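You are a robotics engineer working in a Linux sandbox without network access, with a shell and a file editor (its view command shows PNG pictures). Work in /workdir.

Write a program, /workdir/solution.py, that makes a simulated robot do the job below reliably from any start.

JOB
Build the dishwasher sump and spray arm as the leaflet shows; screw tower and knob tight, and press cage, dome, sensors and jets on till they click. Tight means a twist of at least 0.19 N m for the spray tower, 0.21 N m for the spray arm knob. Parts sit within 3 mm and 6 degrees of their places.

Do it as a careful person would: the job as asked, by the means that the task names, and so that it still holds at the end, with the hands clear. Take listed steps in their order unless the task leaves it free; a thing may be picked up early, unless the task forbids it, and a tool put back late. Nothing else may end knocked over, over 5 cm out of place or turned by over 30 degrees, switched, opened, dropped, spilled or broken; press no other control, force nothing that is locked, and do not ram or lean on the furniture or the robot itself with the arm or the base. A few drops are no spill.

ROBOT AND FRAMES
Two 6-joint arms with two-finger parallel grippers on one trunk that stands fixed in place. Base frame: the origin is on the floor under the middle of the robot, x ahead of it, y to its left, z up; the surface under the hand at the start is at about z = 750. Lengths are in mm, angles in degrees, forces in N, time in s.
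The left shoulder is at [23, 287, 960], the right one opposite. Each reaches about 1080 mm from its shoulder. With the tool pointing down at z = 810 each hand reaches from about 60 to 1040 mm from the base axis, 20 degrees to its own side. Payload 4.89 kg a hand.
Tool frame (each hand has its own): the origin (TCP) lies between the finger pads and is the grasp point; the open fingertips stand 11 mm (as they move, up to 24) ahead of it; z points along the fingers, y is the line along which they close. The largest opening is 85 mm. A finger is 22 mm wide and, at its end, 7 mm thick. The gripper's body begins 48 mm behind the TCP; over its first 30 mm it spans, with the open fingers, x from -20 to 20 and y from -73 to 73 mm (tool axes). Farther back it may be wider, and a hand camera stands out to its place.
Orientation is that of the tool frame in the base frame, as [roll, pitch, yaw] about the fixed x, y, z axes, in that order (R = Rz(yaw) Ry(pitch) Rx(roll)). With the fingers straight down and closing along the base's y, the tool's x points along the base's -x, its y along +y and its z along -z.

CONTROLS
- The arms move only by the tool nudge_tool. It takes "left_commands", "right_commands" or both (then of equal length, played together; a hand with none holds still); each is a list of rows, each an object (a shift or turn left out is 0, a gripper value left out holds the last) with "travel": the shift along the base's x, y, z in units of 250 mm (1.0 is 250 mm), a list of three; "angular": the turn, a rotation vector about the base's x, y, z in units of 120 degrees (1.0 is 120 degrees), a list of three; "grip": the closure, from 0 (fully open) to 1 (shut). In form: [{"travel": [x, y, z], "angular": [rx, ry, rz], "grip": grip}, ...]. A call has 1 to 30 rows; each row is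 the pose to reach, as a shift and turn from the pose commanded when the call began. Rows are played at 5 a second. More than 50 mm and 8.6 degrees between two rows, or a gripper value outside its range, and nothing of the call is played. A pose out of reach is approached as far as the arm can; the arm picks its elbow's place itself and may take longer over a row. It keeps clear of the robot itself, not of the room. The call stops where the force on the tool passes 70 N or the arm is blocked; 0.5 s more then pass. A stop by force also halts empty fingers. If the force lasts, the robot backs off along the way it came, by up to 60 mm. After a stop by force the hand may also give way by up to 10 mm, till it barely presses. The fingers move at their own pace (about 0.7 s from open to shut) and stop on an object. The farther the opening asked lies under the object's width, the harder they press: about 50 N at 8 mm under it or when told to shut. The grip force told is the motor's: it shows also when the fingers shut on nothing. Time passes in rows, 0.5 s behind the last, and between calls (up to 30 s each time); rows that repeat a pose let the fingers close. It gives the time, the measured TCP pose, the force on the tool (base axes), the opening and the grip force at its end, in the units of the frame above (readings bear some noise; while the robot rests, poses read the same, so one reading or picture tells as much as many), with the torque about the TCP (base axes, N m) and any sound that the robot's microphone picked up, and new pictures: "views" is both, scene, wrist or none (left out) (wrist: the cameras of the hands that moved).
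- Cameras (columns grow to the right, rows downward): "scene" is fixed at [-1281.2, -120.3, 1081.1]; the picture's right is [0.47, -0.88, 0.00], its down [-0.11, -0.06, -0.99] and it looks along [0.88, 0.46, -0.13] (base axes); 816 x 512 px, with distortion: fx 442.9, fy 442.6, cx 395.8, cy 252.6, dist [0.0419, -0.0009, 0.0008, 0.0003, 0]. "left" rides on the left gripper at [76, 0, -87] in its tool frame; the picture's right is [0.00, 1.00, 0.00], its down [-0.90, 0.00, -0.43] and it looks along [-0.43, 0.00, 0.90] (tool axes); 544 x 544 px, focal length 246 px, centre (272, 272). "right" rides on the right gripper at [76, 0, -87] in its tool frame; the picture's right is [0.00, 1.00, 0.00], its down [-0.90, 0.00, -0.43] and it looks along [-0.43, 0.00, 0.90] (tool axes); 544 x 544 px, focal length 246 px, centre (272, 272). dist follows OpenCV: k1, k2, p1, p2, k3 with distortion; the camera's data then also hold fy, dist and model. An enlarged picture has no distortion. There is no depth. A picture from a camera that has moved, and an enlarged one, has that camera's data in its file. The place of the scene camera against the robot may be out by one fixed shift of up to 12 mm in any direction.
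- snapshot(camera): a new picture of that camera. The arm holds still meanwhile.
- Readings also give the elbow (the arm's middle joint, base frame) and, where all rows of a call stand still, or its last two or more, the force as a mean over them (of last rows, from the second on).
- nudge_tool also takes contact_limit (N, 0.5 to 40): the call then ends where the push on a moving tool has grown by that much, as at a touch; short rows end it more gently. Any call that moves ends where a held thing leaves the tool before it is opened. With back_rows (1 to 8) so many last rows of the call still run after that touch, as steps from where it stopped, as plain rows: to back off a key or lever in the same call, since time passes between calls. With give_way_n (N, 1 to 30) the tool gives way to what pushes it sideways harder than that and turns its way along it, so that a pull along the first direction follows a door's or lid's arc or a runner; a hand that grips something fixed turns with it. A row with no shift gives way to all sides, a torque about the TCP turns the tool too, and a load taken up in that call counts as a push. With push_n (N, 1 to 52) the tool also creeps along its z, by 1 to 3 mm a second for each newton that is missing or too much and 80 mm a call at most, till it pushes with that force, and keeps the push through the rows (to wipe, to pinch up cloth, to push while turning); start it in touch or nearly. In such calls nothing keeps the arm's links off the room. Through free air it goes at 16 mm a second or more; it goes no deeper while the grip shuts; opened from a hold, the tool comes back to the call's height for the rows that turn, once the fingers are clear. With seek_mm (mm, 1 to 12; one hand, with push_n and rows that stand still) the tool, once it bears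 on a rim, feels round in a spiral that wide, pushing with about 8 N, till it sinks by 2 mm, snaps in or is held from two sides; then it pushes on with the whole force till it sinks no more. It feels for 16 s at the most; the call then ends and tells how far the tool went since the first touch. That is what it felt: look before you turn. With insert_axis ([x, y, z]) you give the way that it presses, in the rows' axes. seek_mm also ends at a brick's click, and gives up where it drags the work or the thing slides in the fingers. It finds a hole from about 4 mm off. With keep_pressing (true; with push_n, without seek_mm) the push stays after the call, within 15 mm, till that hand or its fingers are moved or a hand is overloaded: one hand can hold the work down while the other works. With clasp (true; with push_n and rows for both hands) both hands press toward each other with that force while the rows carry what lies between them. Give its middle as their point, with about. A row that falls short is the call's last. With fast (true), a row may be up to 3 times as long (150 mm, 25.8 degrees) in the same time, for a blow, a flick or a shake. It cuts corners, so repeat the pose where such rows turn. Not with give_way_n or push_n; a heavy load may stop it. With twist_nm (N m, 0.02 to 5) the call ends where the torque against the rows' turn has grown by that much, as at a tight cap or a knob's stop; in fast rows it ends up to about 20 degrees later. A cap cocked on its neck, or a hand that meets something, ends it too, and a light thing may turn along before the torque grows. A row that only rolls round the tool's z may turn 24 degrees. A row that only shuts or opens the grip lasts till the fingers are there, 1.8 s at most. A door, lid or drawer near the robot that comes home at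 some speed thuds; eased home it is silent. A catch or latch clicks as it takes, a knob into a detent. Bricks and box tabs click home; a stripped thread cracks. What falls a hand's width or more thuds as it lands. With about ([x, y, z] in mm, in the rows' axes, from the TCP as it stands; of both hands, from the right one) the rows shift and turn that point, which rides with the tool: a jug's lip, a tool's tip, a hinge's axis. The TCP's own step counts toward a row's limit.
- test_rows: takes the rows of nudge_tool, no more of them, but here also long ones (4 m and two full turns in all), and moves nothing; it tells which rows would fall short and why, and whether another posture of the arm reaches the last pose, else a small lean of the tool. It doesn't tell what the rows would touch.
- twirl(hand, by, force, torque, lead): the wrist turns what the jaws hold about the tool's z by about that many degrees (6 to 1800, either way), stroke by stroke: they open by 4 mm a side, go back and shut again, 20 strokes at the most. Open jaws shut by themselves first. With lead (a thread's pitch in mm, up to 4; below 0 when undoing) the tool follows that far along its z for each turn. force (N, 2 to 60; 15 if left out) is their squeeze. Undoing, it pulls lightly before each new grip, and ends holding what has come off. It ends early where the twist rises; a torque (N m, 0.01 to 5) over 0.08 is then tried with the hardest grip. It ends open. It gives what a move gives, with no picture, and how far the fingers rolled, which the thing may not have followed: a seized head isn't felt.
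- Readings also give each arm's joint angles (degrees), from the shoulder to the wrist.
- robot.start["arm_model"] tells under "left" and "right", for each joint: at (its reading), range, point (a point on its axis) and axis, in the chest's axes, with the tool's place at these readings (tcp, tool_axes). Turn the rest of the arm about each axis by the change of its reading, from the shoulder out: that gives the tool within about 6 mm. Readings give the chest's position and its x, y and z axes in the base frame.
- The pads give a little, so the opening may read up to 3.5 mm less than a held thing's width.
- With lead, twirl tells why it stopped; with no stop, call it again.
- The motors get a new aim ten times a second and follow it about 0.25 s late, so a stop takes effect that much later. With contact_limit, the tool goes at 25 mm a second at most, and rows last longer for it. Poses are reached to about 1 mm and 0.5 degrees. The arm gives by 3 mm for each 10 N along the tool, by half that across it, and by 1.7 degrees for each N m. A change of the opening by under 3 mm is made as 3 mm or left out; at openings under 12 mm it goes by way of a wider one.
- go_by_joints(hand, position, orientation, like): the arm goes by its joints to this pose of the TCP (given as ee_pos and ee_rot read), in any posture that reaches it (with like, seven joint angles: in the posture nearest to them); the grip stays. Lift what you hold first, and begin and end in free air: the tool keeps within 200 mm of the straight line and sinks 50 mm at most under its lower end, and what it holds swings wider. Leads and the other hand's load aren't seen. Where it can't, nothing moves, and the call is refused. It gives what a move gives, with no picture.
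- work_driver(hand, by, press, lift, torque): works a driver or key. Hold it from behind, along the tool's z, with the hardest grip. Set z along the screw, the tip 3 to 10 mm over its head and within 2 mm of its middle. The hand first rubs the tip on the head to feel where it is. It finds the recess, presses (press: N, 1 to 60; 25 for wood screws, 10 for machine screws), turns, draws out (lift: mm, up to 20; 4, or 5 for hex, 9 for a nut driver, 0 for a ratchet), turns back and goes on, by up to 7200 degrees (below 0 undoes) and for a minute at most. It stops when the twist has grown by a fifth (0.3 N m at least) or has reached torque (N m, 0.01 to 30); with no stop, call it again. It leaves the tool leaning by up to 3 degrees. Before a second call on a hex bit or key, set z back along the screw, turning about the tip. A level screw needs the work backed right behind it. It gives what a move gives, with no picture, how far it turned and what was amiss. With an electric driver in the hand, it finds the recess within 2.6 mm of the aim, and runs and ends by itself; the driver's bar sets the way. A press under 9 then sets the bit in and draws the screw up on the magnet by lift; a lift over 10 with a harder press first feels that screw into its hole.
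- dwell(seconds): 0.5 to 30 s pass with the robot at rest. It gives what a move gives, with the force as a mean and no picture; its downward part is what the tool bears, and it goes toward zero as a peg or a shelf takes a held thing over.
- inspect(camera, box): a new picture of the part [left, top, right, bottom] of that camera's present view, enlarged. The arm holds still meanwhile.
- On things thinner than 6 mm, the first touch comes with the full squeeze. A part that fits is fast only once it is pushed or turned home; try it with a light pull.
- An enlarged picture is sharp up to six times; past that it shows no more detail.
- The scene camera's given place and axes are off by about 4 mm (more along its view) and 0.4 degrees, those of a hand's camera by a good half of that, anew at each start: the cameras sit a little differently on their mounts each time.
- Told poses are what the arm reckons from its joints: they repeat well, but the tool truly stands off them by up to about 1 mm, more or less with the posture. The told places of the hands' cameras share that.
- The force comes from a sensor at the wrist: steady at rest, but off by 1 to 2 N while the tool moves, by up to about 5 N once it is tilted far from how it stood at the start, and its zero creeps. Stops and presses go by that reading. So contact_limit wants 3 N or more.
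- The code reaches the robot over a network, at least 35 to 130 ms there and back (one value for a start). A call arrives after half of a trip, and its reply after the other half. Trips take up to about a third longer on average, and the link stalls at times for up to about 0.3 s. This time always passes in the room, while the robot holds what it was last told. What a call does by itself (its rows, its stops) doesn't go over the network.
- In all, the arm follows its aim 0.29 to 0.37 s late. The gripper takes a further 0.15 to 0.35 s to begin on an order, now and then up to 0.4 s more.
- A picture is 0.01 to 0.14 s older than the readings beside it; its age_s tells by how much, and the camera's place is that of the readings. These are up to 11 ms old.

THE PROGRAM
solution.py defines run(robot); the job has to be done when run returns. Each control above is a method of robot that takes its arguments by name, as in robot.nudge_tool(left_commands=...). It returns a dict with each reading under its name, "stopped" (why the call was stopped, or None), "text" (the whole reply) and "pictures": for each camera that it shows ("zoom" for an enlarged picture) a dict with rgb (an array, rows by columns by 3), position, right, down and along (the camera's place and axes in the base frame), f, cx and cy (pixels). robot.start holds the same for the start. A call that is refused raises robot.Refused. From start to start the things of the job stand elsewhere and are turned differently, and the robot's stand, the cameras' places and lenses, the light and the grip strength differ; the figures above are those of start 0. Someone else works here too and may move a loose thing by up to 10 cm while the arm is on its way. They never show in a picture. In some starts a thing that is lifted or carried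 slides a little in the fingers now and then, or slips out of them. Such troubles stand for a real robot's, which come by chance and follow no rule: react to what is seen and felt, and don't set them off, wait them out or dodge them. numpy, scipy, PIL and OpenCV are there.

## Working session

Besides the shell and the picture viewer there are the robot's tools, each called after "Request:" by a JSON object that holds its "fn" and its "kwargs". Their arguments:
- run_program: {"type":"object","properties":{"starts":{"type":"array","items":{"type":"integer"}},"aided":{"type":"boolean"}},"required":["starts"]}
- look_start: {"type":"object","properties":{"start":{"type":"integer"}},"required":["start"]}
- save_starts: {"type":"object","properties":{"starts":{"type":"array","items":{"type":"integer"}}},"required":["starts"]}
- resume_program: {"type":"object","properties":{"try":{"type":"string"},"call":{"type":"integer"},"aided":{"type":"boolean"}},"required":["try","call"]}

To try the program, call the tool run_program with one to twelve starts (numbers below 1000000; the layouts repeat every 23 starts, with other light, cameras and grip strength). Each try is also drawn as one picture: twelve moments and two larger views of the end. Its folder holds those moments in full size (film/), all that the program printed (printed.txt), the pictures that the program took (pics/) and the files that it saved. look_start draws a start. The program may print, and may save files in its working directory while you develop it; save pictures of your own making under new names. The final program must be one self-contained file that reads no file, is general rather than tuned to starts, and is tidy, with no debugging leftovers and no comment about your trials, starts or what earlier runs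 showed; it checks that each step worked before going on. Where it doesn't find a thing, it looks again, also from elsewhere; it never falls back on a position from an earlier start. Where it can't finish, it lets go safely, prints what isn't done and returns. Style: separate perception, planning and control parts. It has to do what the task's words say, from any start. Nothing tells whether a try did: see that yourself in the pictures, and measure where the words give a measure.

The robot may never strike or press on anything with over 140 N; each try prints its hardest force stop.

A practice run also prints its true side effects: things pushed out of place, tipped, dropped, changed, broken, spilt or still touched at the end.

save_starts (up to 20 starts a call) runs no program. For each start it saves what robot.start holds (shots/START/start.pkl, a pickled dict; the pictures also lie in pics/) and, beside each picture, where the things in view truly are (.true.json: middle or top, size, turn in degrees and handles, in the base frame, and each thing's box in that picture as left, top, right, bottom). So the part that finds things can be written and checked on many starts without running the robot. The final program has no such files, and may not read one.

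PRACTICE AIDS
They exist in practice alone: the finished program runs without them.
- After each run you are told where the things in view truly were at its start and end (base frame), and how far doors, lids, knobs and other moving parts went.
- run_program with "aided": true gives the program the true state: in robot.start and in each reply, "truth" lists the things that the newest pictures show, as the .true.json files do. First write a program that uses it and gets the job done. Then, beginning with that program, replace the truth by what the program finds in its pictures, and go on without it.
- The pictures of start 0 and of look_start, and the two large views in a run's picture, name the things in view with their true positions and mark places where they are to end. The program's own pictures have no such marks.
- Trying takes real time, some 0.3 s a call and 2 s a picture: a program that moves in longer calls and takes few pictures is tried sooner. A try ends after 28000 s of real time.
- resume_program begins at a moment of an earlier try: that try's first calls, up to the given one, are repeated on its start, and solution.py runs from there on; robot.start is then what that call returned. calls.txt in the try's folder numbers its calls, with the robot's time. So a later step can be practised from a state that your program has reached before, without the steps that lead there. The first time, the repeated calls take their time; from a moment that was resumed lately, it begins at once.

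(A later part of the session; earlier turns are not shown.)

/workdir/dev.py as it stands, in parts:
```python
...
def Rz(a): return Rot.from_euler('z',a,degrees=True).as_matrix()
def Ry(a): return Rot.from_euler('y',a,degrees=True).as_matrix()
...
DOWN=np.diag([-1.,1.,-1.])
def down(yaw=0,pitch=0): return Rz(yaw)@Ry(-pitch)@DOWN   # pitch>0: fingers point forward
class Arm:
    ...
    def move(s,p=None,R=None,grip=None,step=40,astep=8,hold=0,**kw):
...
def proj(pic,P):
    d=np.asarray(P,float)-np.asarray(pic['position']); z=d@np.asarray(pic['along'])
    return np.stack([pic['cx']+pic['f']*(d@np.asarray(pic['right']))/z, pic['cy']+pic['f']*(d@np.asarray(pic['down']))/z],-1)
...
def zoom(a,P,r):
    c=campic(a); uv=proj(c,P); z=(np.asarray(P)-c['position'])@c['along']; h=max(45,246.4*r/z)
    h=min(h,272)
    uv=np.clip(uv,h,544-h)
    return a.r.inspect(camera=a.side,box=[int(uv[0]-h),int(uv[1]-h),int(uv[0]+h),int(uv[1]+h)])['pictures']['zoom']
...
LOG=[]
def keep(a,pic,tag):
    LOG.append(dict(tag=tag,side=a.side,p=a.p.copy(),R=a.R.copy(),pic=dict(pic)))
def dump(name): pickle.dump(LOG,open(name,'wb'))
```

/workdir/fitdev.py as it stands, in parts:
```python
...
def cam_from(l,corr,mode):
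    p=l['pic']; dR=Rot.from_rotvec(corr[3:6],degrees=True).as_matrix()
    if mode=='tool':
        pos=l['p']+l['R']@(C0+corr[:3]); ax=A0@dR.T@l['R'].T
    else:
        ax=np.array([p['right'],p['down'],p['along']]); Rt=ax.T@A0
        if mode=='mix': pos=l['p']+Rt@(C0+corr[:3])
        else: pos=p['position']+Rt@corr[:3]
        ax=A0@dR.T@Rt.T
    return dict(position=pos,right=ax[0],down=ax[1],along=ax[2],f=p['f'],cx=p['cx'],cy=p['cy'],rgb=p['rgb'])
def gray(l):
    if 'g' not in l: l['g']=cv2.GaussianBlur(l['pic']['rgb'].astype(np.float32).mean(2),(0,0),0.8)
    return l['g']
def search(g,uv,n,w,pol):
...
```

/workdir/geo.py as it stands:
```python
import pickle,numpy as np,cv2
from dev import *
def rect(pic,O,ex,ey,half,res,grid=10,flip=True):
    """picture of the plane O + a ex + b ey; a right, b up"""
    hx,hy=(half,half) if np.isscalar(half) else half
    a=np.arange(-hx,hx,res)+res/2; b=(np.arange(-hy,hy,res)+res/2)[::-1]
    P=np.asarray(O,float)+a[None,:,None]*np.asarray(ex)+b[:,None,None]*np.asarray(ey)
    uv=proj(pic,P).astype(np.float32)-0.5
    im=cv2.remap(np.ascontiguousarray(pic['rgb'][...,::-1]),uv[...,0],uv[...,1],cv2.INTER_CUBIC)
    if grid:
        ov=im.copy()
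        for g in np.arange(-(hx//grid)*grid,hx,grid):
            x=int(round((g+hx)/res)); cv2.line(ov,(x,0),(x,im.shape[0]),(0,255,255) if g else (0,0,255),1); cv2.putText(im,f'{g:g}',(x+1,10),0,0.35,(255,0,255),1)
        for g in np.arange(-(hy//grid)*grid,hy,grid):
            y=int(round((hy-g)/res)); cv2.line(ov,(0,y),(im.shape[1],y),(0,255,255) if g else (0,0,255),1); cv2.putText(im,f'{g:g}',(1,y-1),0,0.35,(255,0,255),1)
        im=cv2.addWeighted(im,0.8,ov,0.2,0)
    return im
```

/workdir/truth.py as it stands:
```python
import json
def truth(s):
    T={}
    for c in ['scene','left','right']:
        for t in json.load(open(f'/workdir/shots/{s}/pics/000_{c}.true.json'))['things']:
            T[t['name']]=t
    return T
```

View /workdir/tmp/m1.png

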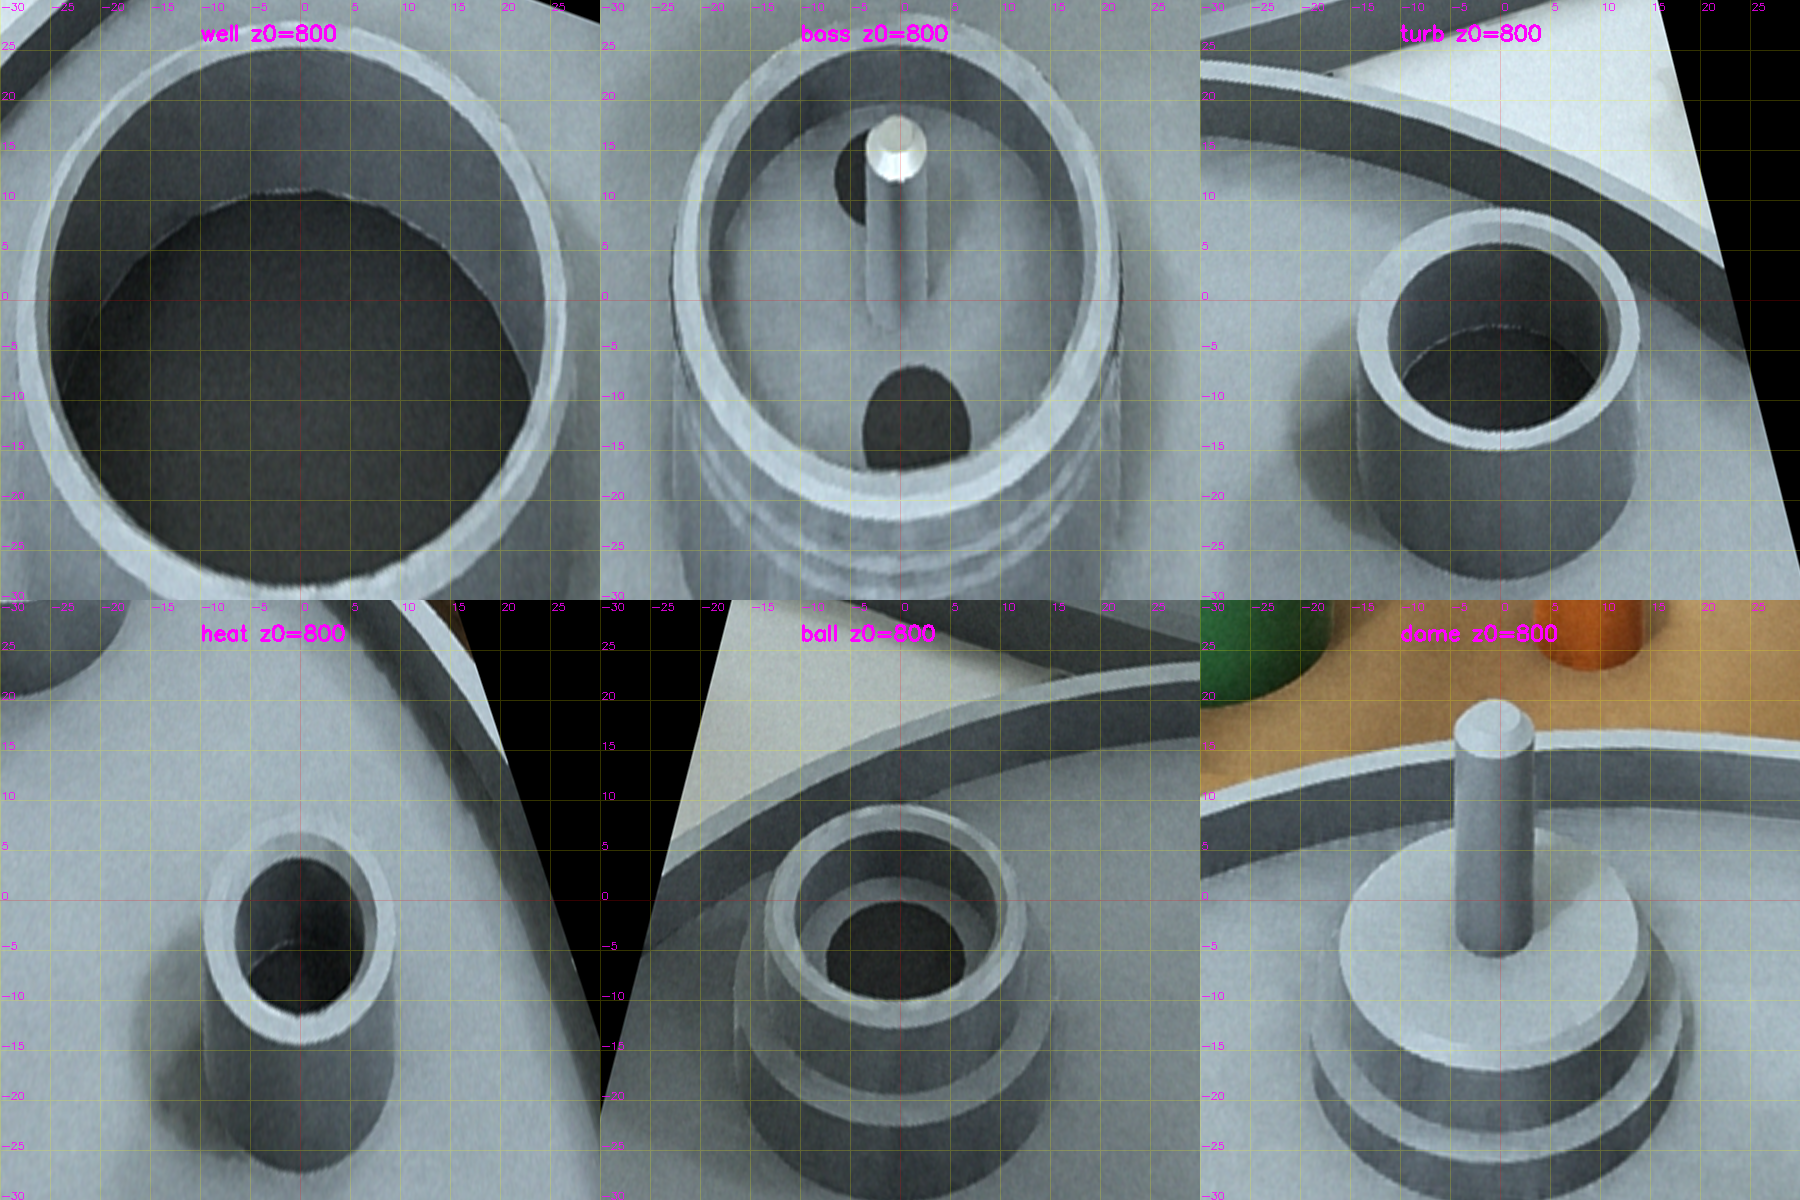

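```bash
cd /workdir
python3 - <<'E'
from fitdev import *
from truth import truth
L=pickle.load(open('runs/007_start2/log.pkl','rb'))
# calibrate right camera on fixed housing
F=[(0,-56,803,24.5,27.5),(0,22,807,18.6,21.9),(68,40,797,10.9,14.1),(72,-20,797,6.4,9.55),(-68,40,799,10,13),(0,0,793,103.8,None)]
th=np.linspace(0,2*np.pi,40,endpoint=False); U=np.stack([np.cos(th),np.sin(th),0*th],1); Tn=np.stack([-np.sin(th),np.cos(th),0*th],1)
V=L[:19]; x=np.array([0,0,0,0,0,0,600,57,-138.])
P0=np.vstack([np.array(f[:3])+f[3+j]*U for f in F for j in (0,1) if f[3+j]]); N0=np.vstack([U*(1 if j==0 else -1) for f in F for j in (0,1) if f[3+j]]); T0=np.tile(Tn,(11,1))
W=lambda x,P:P@Rz(x[8]).T+[x[6],x[7],0]
for wmm in (2.5,2.5,2,1.5,1.2,0.8,0.8,0.6):
    M=[]
    for l in V:
        c=cam_from(l,x,'tool'); uv=proj(c,W(x,P0)); t=proj(c,W(x,P0+0.1*T0))-uv; nn=np.stack([t[:,1],-t[:,0]],1); nn/=np.linalg.norm(nn,axis=1,keepdims=True)
        nn*=np.sign(((proj(c,W(x,P0+0.1*N0))-uv)*nn).sum(1))[:,None]; sc=c['f']/250
        q,ok=search(gray(l),uv,nn,max(2,round(wmm*sc)),1); M.append((l,ok,q[ok],nn[ok],sc))
    res=lambda x:np.hstack([((proj(cam_from(l,x,'tool'),W(x,P0[I]))-Q)*N).sum(1)/S for l,I,Q,N,S in M])
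    for it in range(3):
        r=res(x); J=np.stack([(res(x+1e-3*e)-r)/1e-3 for e in np.eye(len(x))],1); w=1/(1+(r/max(0.15,wmm/4))**2)
        x-=np.linalg.solve(J.T@(J*w[:,None]),J.T@(w*r))
print(x,np.median(abs(r)))
T=truth(2); ims=[]
for i in list(range(20,35,2))+[36,38,40,42]:
    l=L[i]; c=cam_from(l,x if l['side']=='right' else np.zeros(6),'tool'); t=T[l['tag']]
    P=np.array([*t['centre'][:2],t['foot_top_z'][0]]); d=P-c['position']; ex=np.array([d[1],-d[0],0]); ex/=np.linalg.norm(ex)
    h=dict([('spray tower',40),('coarse filter',20)]).get(l['tag'],10 if i!=22 and i!=36 else 20)
    big=l['tag'] in('spray tower','coarse filter','fine filter')
    hf=50 if i==20 else 37.5 if big else 25
    im=rect(c,P+[0,0,h],ex,[0,0,1],hf,hf/240,5); cv2.putText(im,f"{l['tag']} z0={h}",(150,470),0,0.6,(255,0,255),2); ims.append(cv2.resize(im,(480,480)))
cv2.imwrite('tmp/m1.png',np.vstack([np.hstack(ims[k:k+4]) for k in (0,4,8)]))
E
```

```text
[   0.02    0.39    1.52    0.15   -0.03    0.42  599.53   56.69 -137.68] 0.10976186434639625
```

View /workdir/tmp/m1.png

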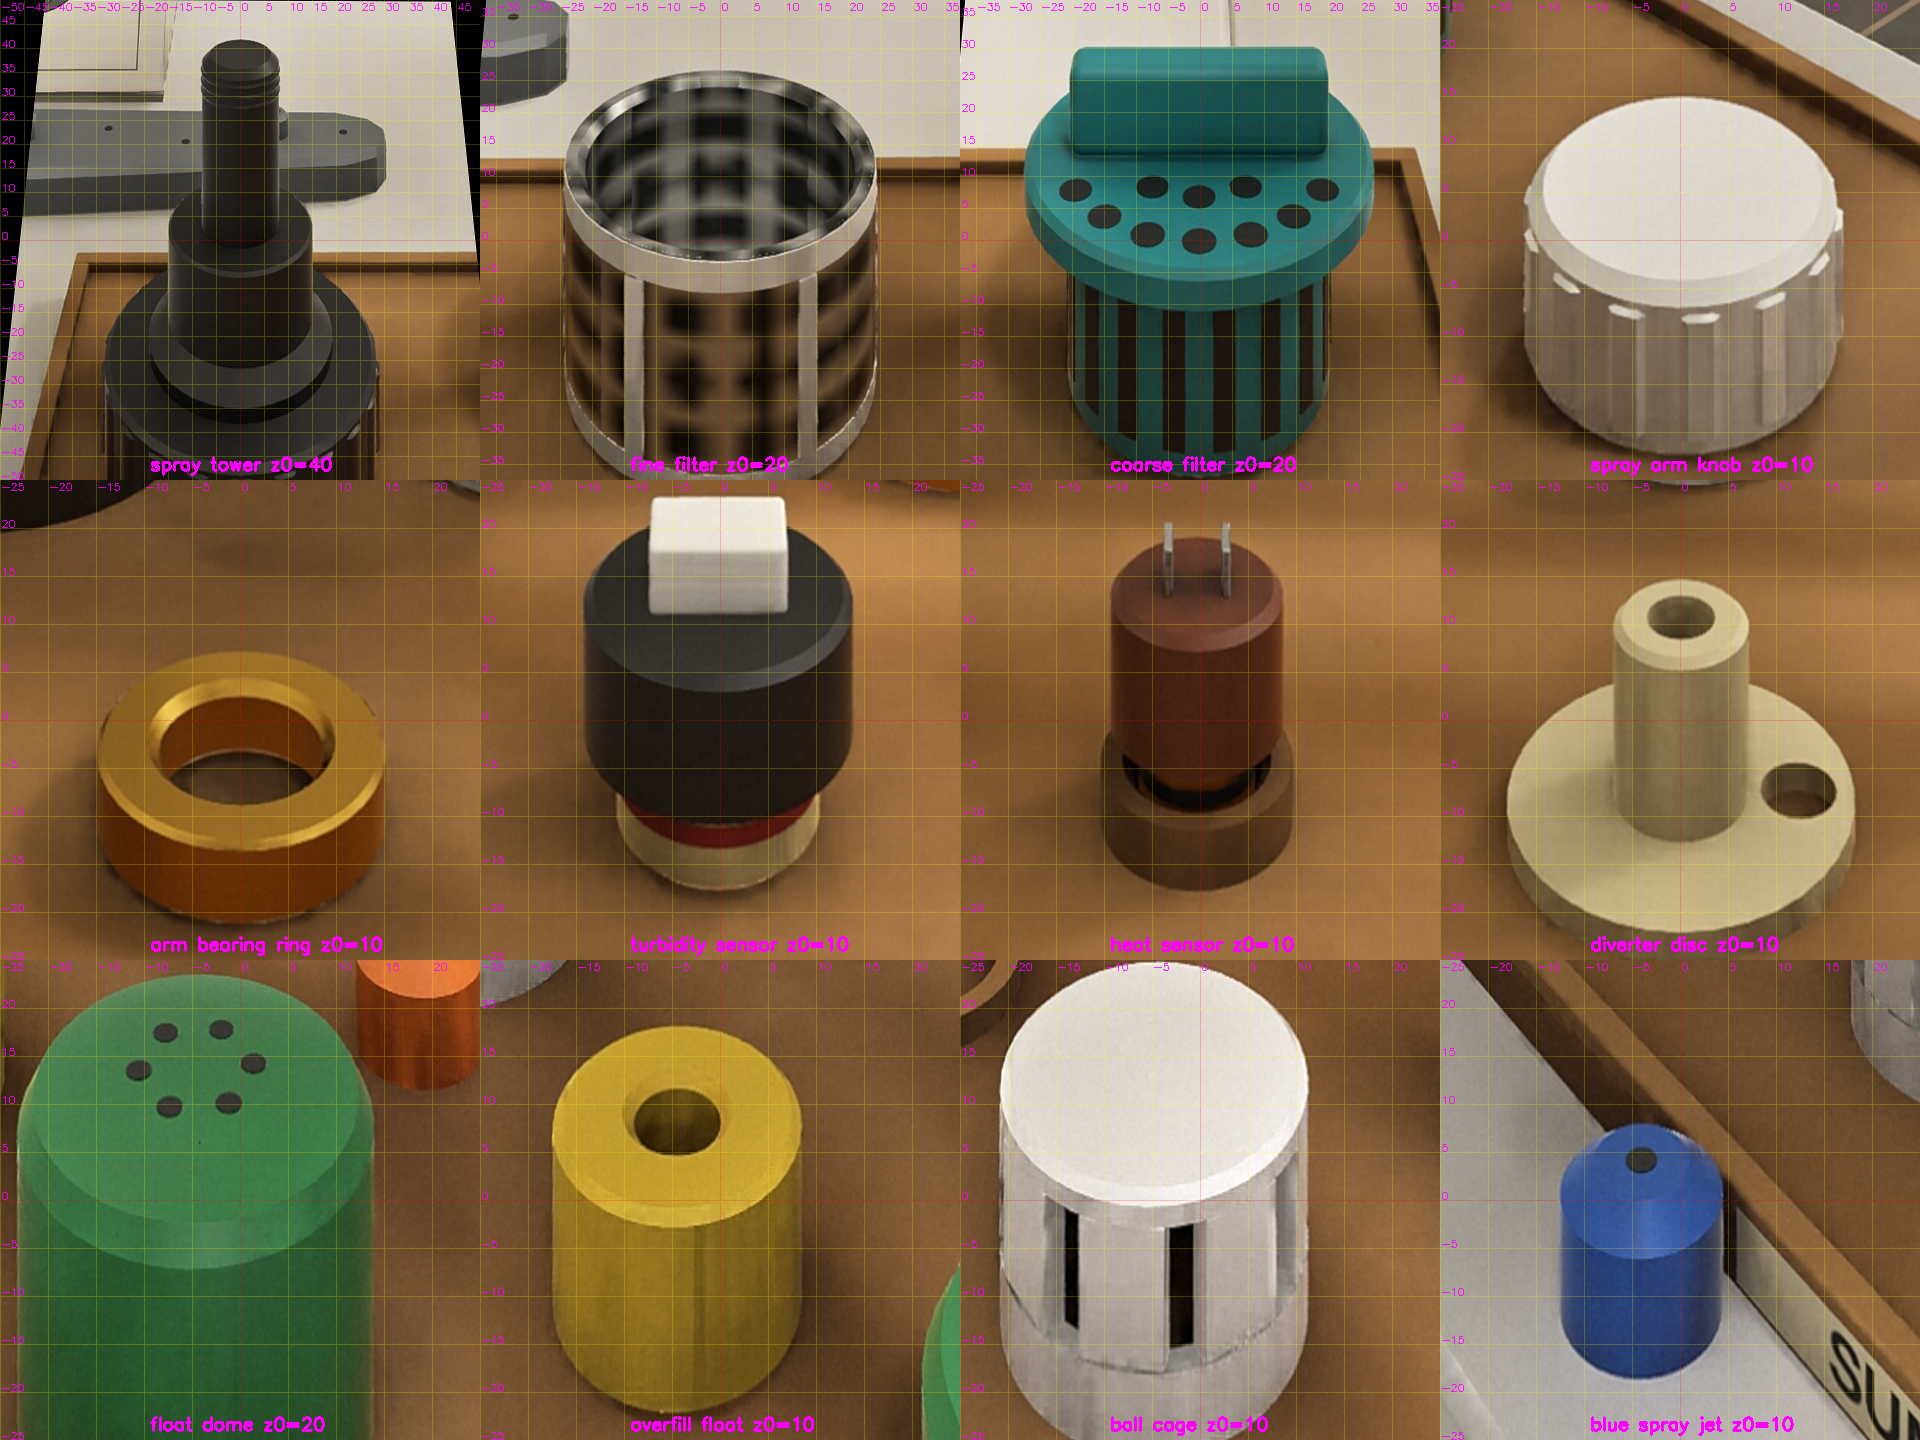

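```bash
cd /workdir
cat > solution.py <<'E'
import sys,time; sys.path.insert(0,'/workdir')
from dev import *
def run(robot):
    R=Arm(robot,'right'); L=Arm(robot,'left')
    R.move([450,-60,1050],down(0)@Ry(0))
    L.move([330,330,1000],down(0))
    # left camera looks along -y at the right gripper
    Rl=Rz(-90)@Ry(-55)@DOWN
    L.move([450,190,1090],Rl,hold=1)
    for w in (85,40,17):
        R.move(grip=1-w/85,hold=4); keep(L,zoom(L,R.p+[0,0,70],150),f'side{w}'); LOG[-1]['o']=(R.p.copy(),R.R.copy())
        if w==17: break
    R.move(R=down(90),hold=2)
    for w in (17,40,85):
        R.move(grip=1-w/85,hold=4); keep(L,zoom(L,R.p+[0,0,50],110),f'front{w}'); LOG[-1]['o']=(R.p.copy(),R.R.copy())
    L.move([450,260,1150],Rz(-90)@Ry(-80)@DOWN,hold=1); keep(L,robot.snapshot(camera='left')['pictures']['left'],'arm'); LOG[-1]['o']=(R.p.copy(),R.R.copy())
    L.move([330,450,1050],down(0))
    R.move([614,48,1100]+Rz(-45)@[76,0,0],down(-45),hold=1)
    keep(R,robot.snapshot(camera='right')['pictures']['right'],'over')
    for x in (-260,0,260): keep(R,zoom(R,[614,48,750]+Rz(-135)@[x,20,0],190),'over')
    dump('log.pkl')
E
```

```text
(no output)
```

Request:
{"fn": "run_program", "kwargs": {"starts": [20]}}

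```text
start 20: the program ran to its end; ended at 34 s after 24 calls; force stops 0; side effects: none; picture: runs/010_start20/film.png
truly, at the start (base frame, mm): sump housing middle [614.0, 48.0, 784.0], turned -135.0 degrees; check ball middle [830.0, 348.0, 767.0], turned -49.0 degrees; overfill float middle [726.0, 270.0, 768.0], turned -135.0 degrees; sump screen middle [840.0, 187.0, 765.0], turned -45.0 degrees; diverter disc middle [320.0, -136.0, 769.0], turned -135.0 degrees; fine filter middle [481.0, -184.0, 775.0], turned -135.0 degrees; coarse filter middle [423.0, -242.0, 782.0], turned -135.0 degrees; arm bearing ring middle [457.0, -95.0, 762.0], turned -135.0 degrees; lower spray arm middle [747.0, -52.0, 761.0], turned -135.0 degrees; ball cage middle [768.0, 312.0, 770.0], turned -135.0 degrees; float dome middle [682.0, 226.0, 775.0], turned -135.0 degrees; turbidity sensor middle [390.0, -65.0, 773.0], turned -143.0 degrees; heat sensor middle [320.0, -211.0, 763.0], turned -144.0 degrees; spray tower middle [539.0, -126.0, 797.0], turned -135.0 degrees; spray arm knob middle [375.0, -183.0, 766.0], turned -144.0 degrees; blue spray jet middle [731.0, 350.0, 757.0], turned -131.0 degrees
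truly, at the end (base frame, mm): sump housing middle [614.0, 48.0, 784.0], turned -135.0 degrees; check ball middle [830.0, 348.0, 767.0], turned -49.0 degrees; overfill float middle [726.0, 270.0, 768.0], turned -135.0 degrees; sump screen middle [840.0, 187.0, 765.0], turned -45.0 degrees; diverter disc middle [320.0, -136.0, 769.0], turned -135.0 degrees; fine filter middle [481.0, -184.0, 775.0], turned -135.0 degrees; coarse filter middle [423.0, -242.0, 782.0], turned -135.0 degrees; arm bearing ring middle [457.0, -95.0, 762.0], turned -135.0 degrees; lower spray arm middle [747.0, -52.0, 761.0], turned -135.0 degrees; ball cage middle [768.0, 312.0, 770.0], turned -135.0 degrees; float dome middle [682.0, 226.0, 775.0], turned -135.0 degrees; turbidity sensor middle [390.0, -65.0, 773.0], turned -143.0 degrees; heat sensor middle [320.0, -211.0, 763.0], turned -144.0 degrees; spray tower middle [539.0, -126.0, 797.0], turned -135.0 degrees; spray arm knob middle [375.0, -183.0, 766.0], turned -144.0 degrees; blue spray jet middle [731.0, 350.0, 757.0], turned -131.0 degrees
```

```bash
cd /workdir; python3 - <<'E'
from fitdev import *
import glob
L=pickle.load(open(sorted(glob.glob('runs/*start20/log.pkl'))[-1],'rb'))
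ims=[]
for l in [L[2],L[3],L[4],L[5]]:
    c=cam_from(l,np.zeros(6),'tool'); p,R=l['o']
    ims.append(rect(c,p+[0,0,60],[-1,0,0],[0,0,1],(115,100),0.36,10))
c=cam_from(L[6],np.zeros(6),'tool'); p,R=L[6]['o']
ims.append(cv2.resize(rect(c,p+[0,0,150],[-1,0,0],[0,0,1],(345,300),1.08,50),ims[0].shape[1::-1])); ims.append(cv2.resize(L[7]['pic']['rgb'][...,::-1],ims[0].shape[1::-1]))
cv2.imwrite('tmp/m1.png',np.vstack([np.hstack(ims[:3]),np.hstack(ims[3:])]))
E
```

```text
(no output)
```

View /workdir/tmp/m1.png

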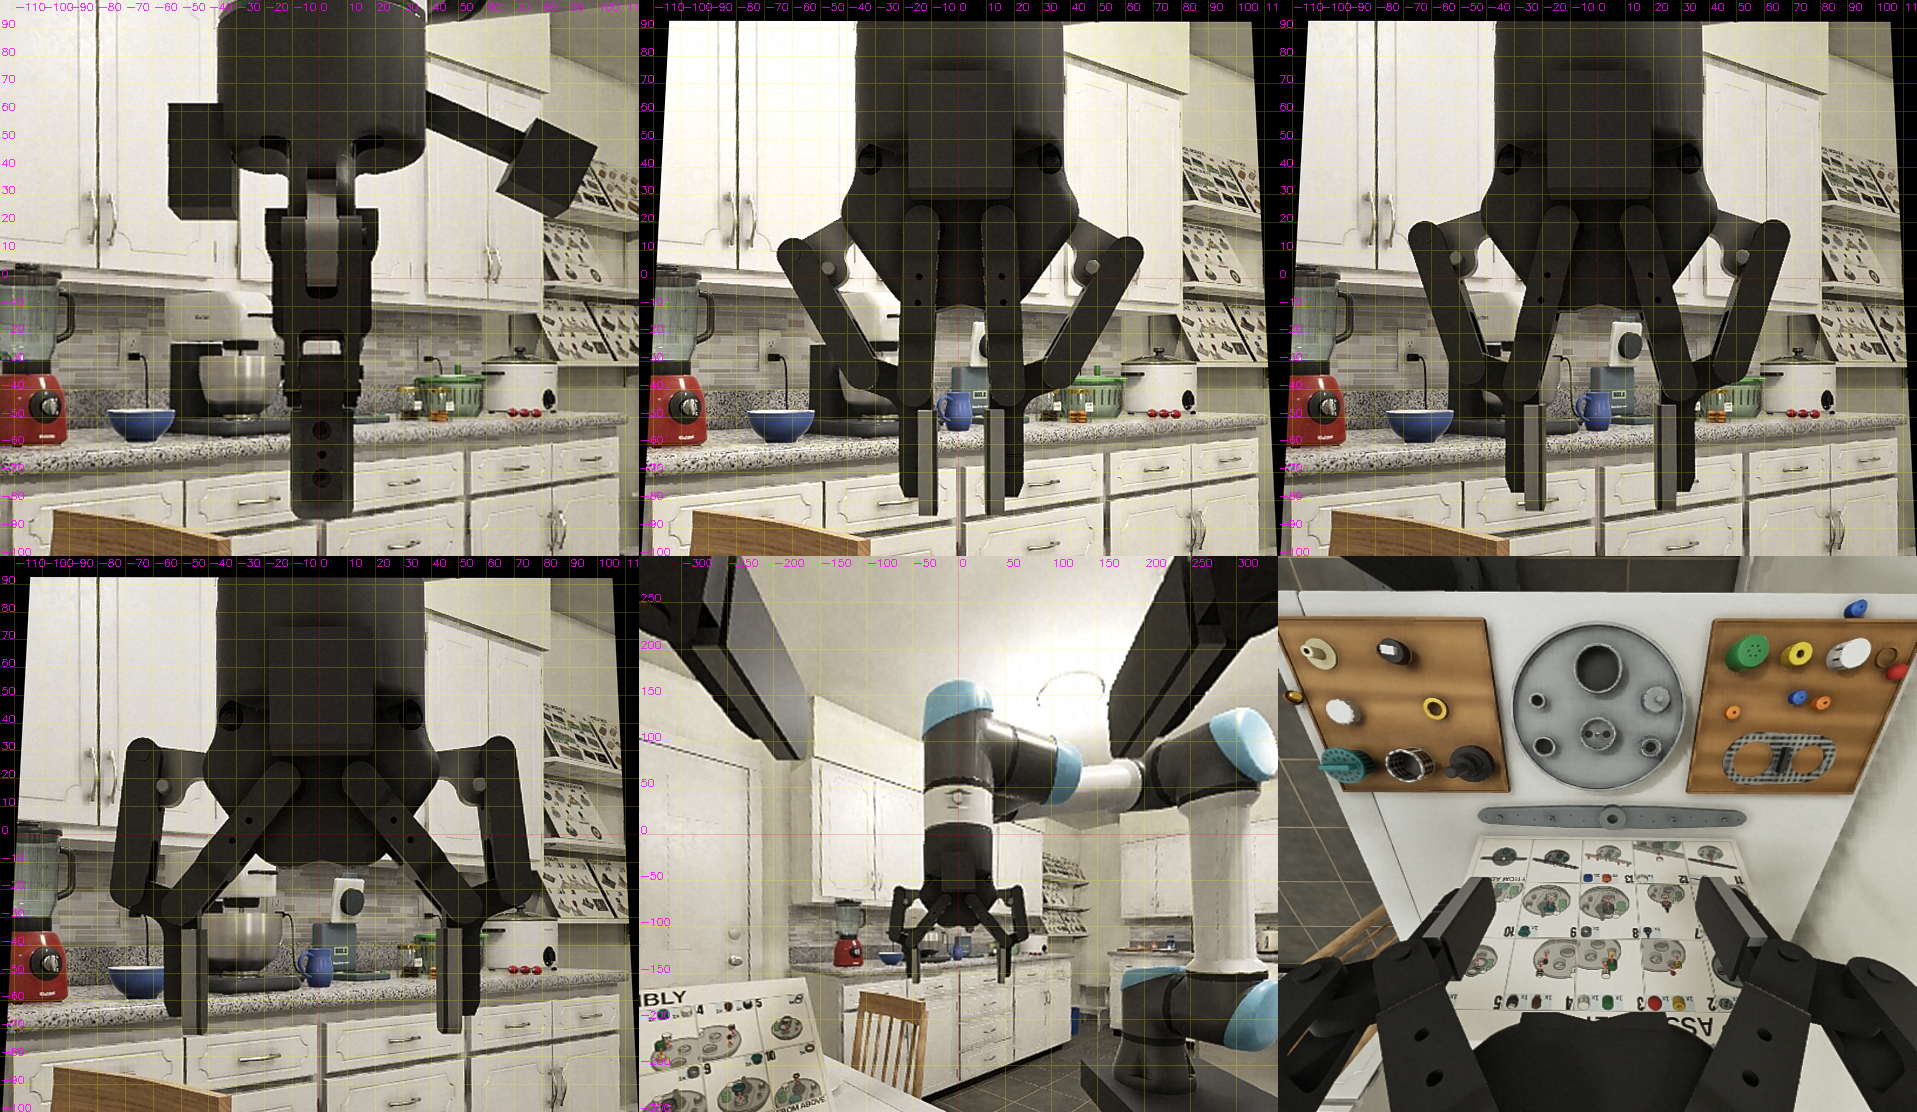

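```bash
cd /workdir
python3 - <<'E'
from fitdev import *
L=pickle.load(open('runs/007_start2/log.pkl','rb')); M=pickle.load(open('runs/010_start20/log.pkl','rb'))
corr=np.array([0,-4.3,0,0,0,0.])
c=cam_from(L[43],corr,'tool'); R=Rz(-45)
a=rect(c,[840,187,759.5],R[:,1],-R[:,0],(90,50),0.2,10)
c=cam_from(L[45],corr,'tool'); R=Rz(-134)
row=[]
for i,d in ((49,-175),(47,-90),(45,0)):
    c=cam_from(L[i],corr,'tool'); row.append(rect(c,np.array([722,-77,765])+R@[d,0,0],R[:,0],R[:,1],(45,30),0.15,5))
R=Rz(-135); H=np.array([614,48,0.])
b=rect(cam_from(M[8],np.zeros(6),'tool'),H+[0,0,762]+R@[-260,20,0],R[:,0],R[:,1],(162,180),0.72,20)
d=rect(cam_from(M[10],np.zeros(6),'tool'),H+[0,0,762]+R@[260,20,0],R[:,0],R[:,1],(162,180),0.72,20)
cv2.imwrite('tmp/m1.png',np.vstack([np.hstack([a,b,d]),np.hstack(row)]))
E
```

```text
(no output)
```

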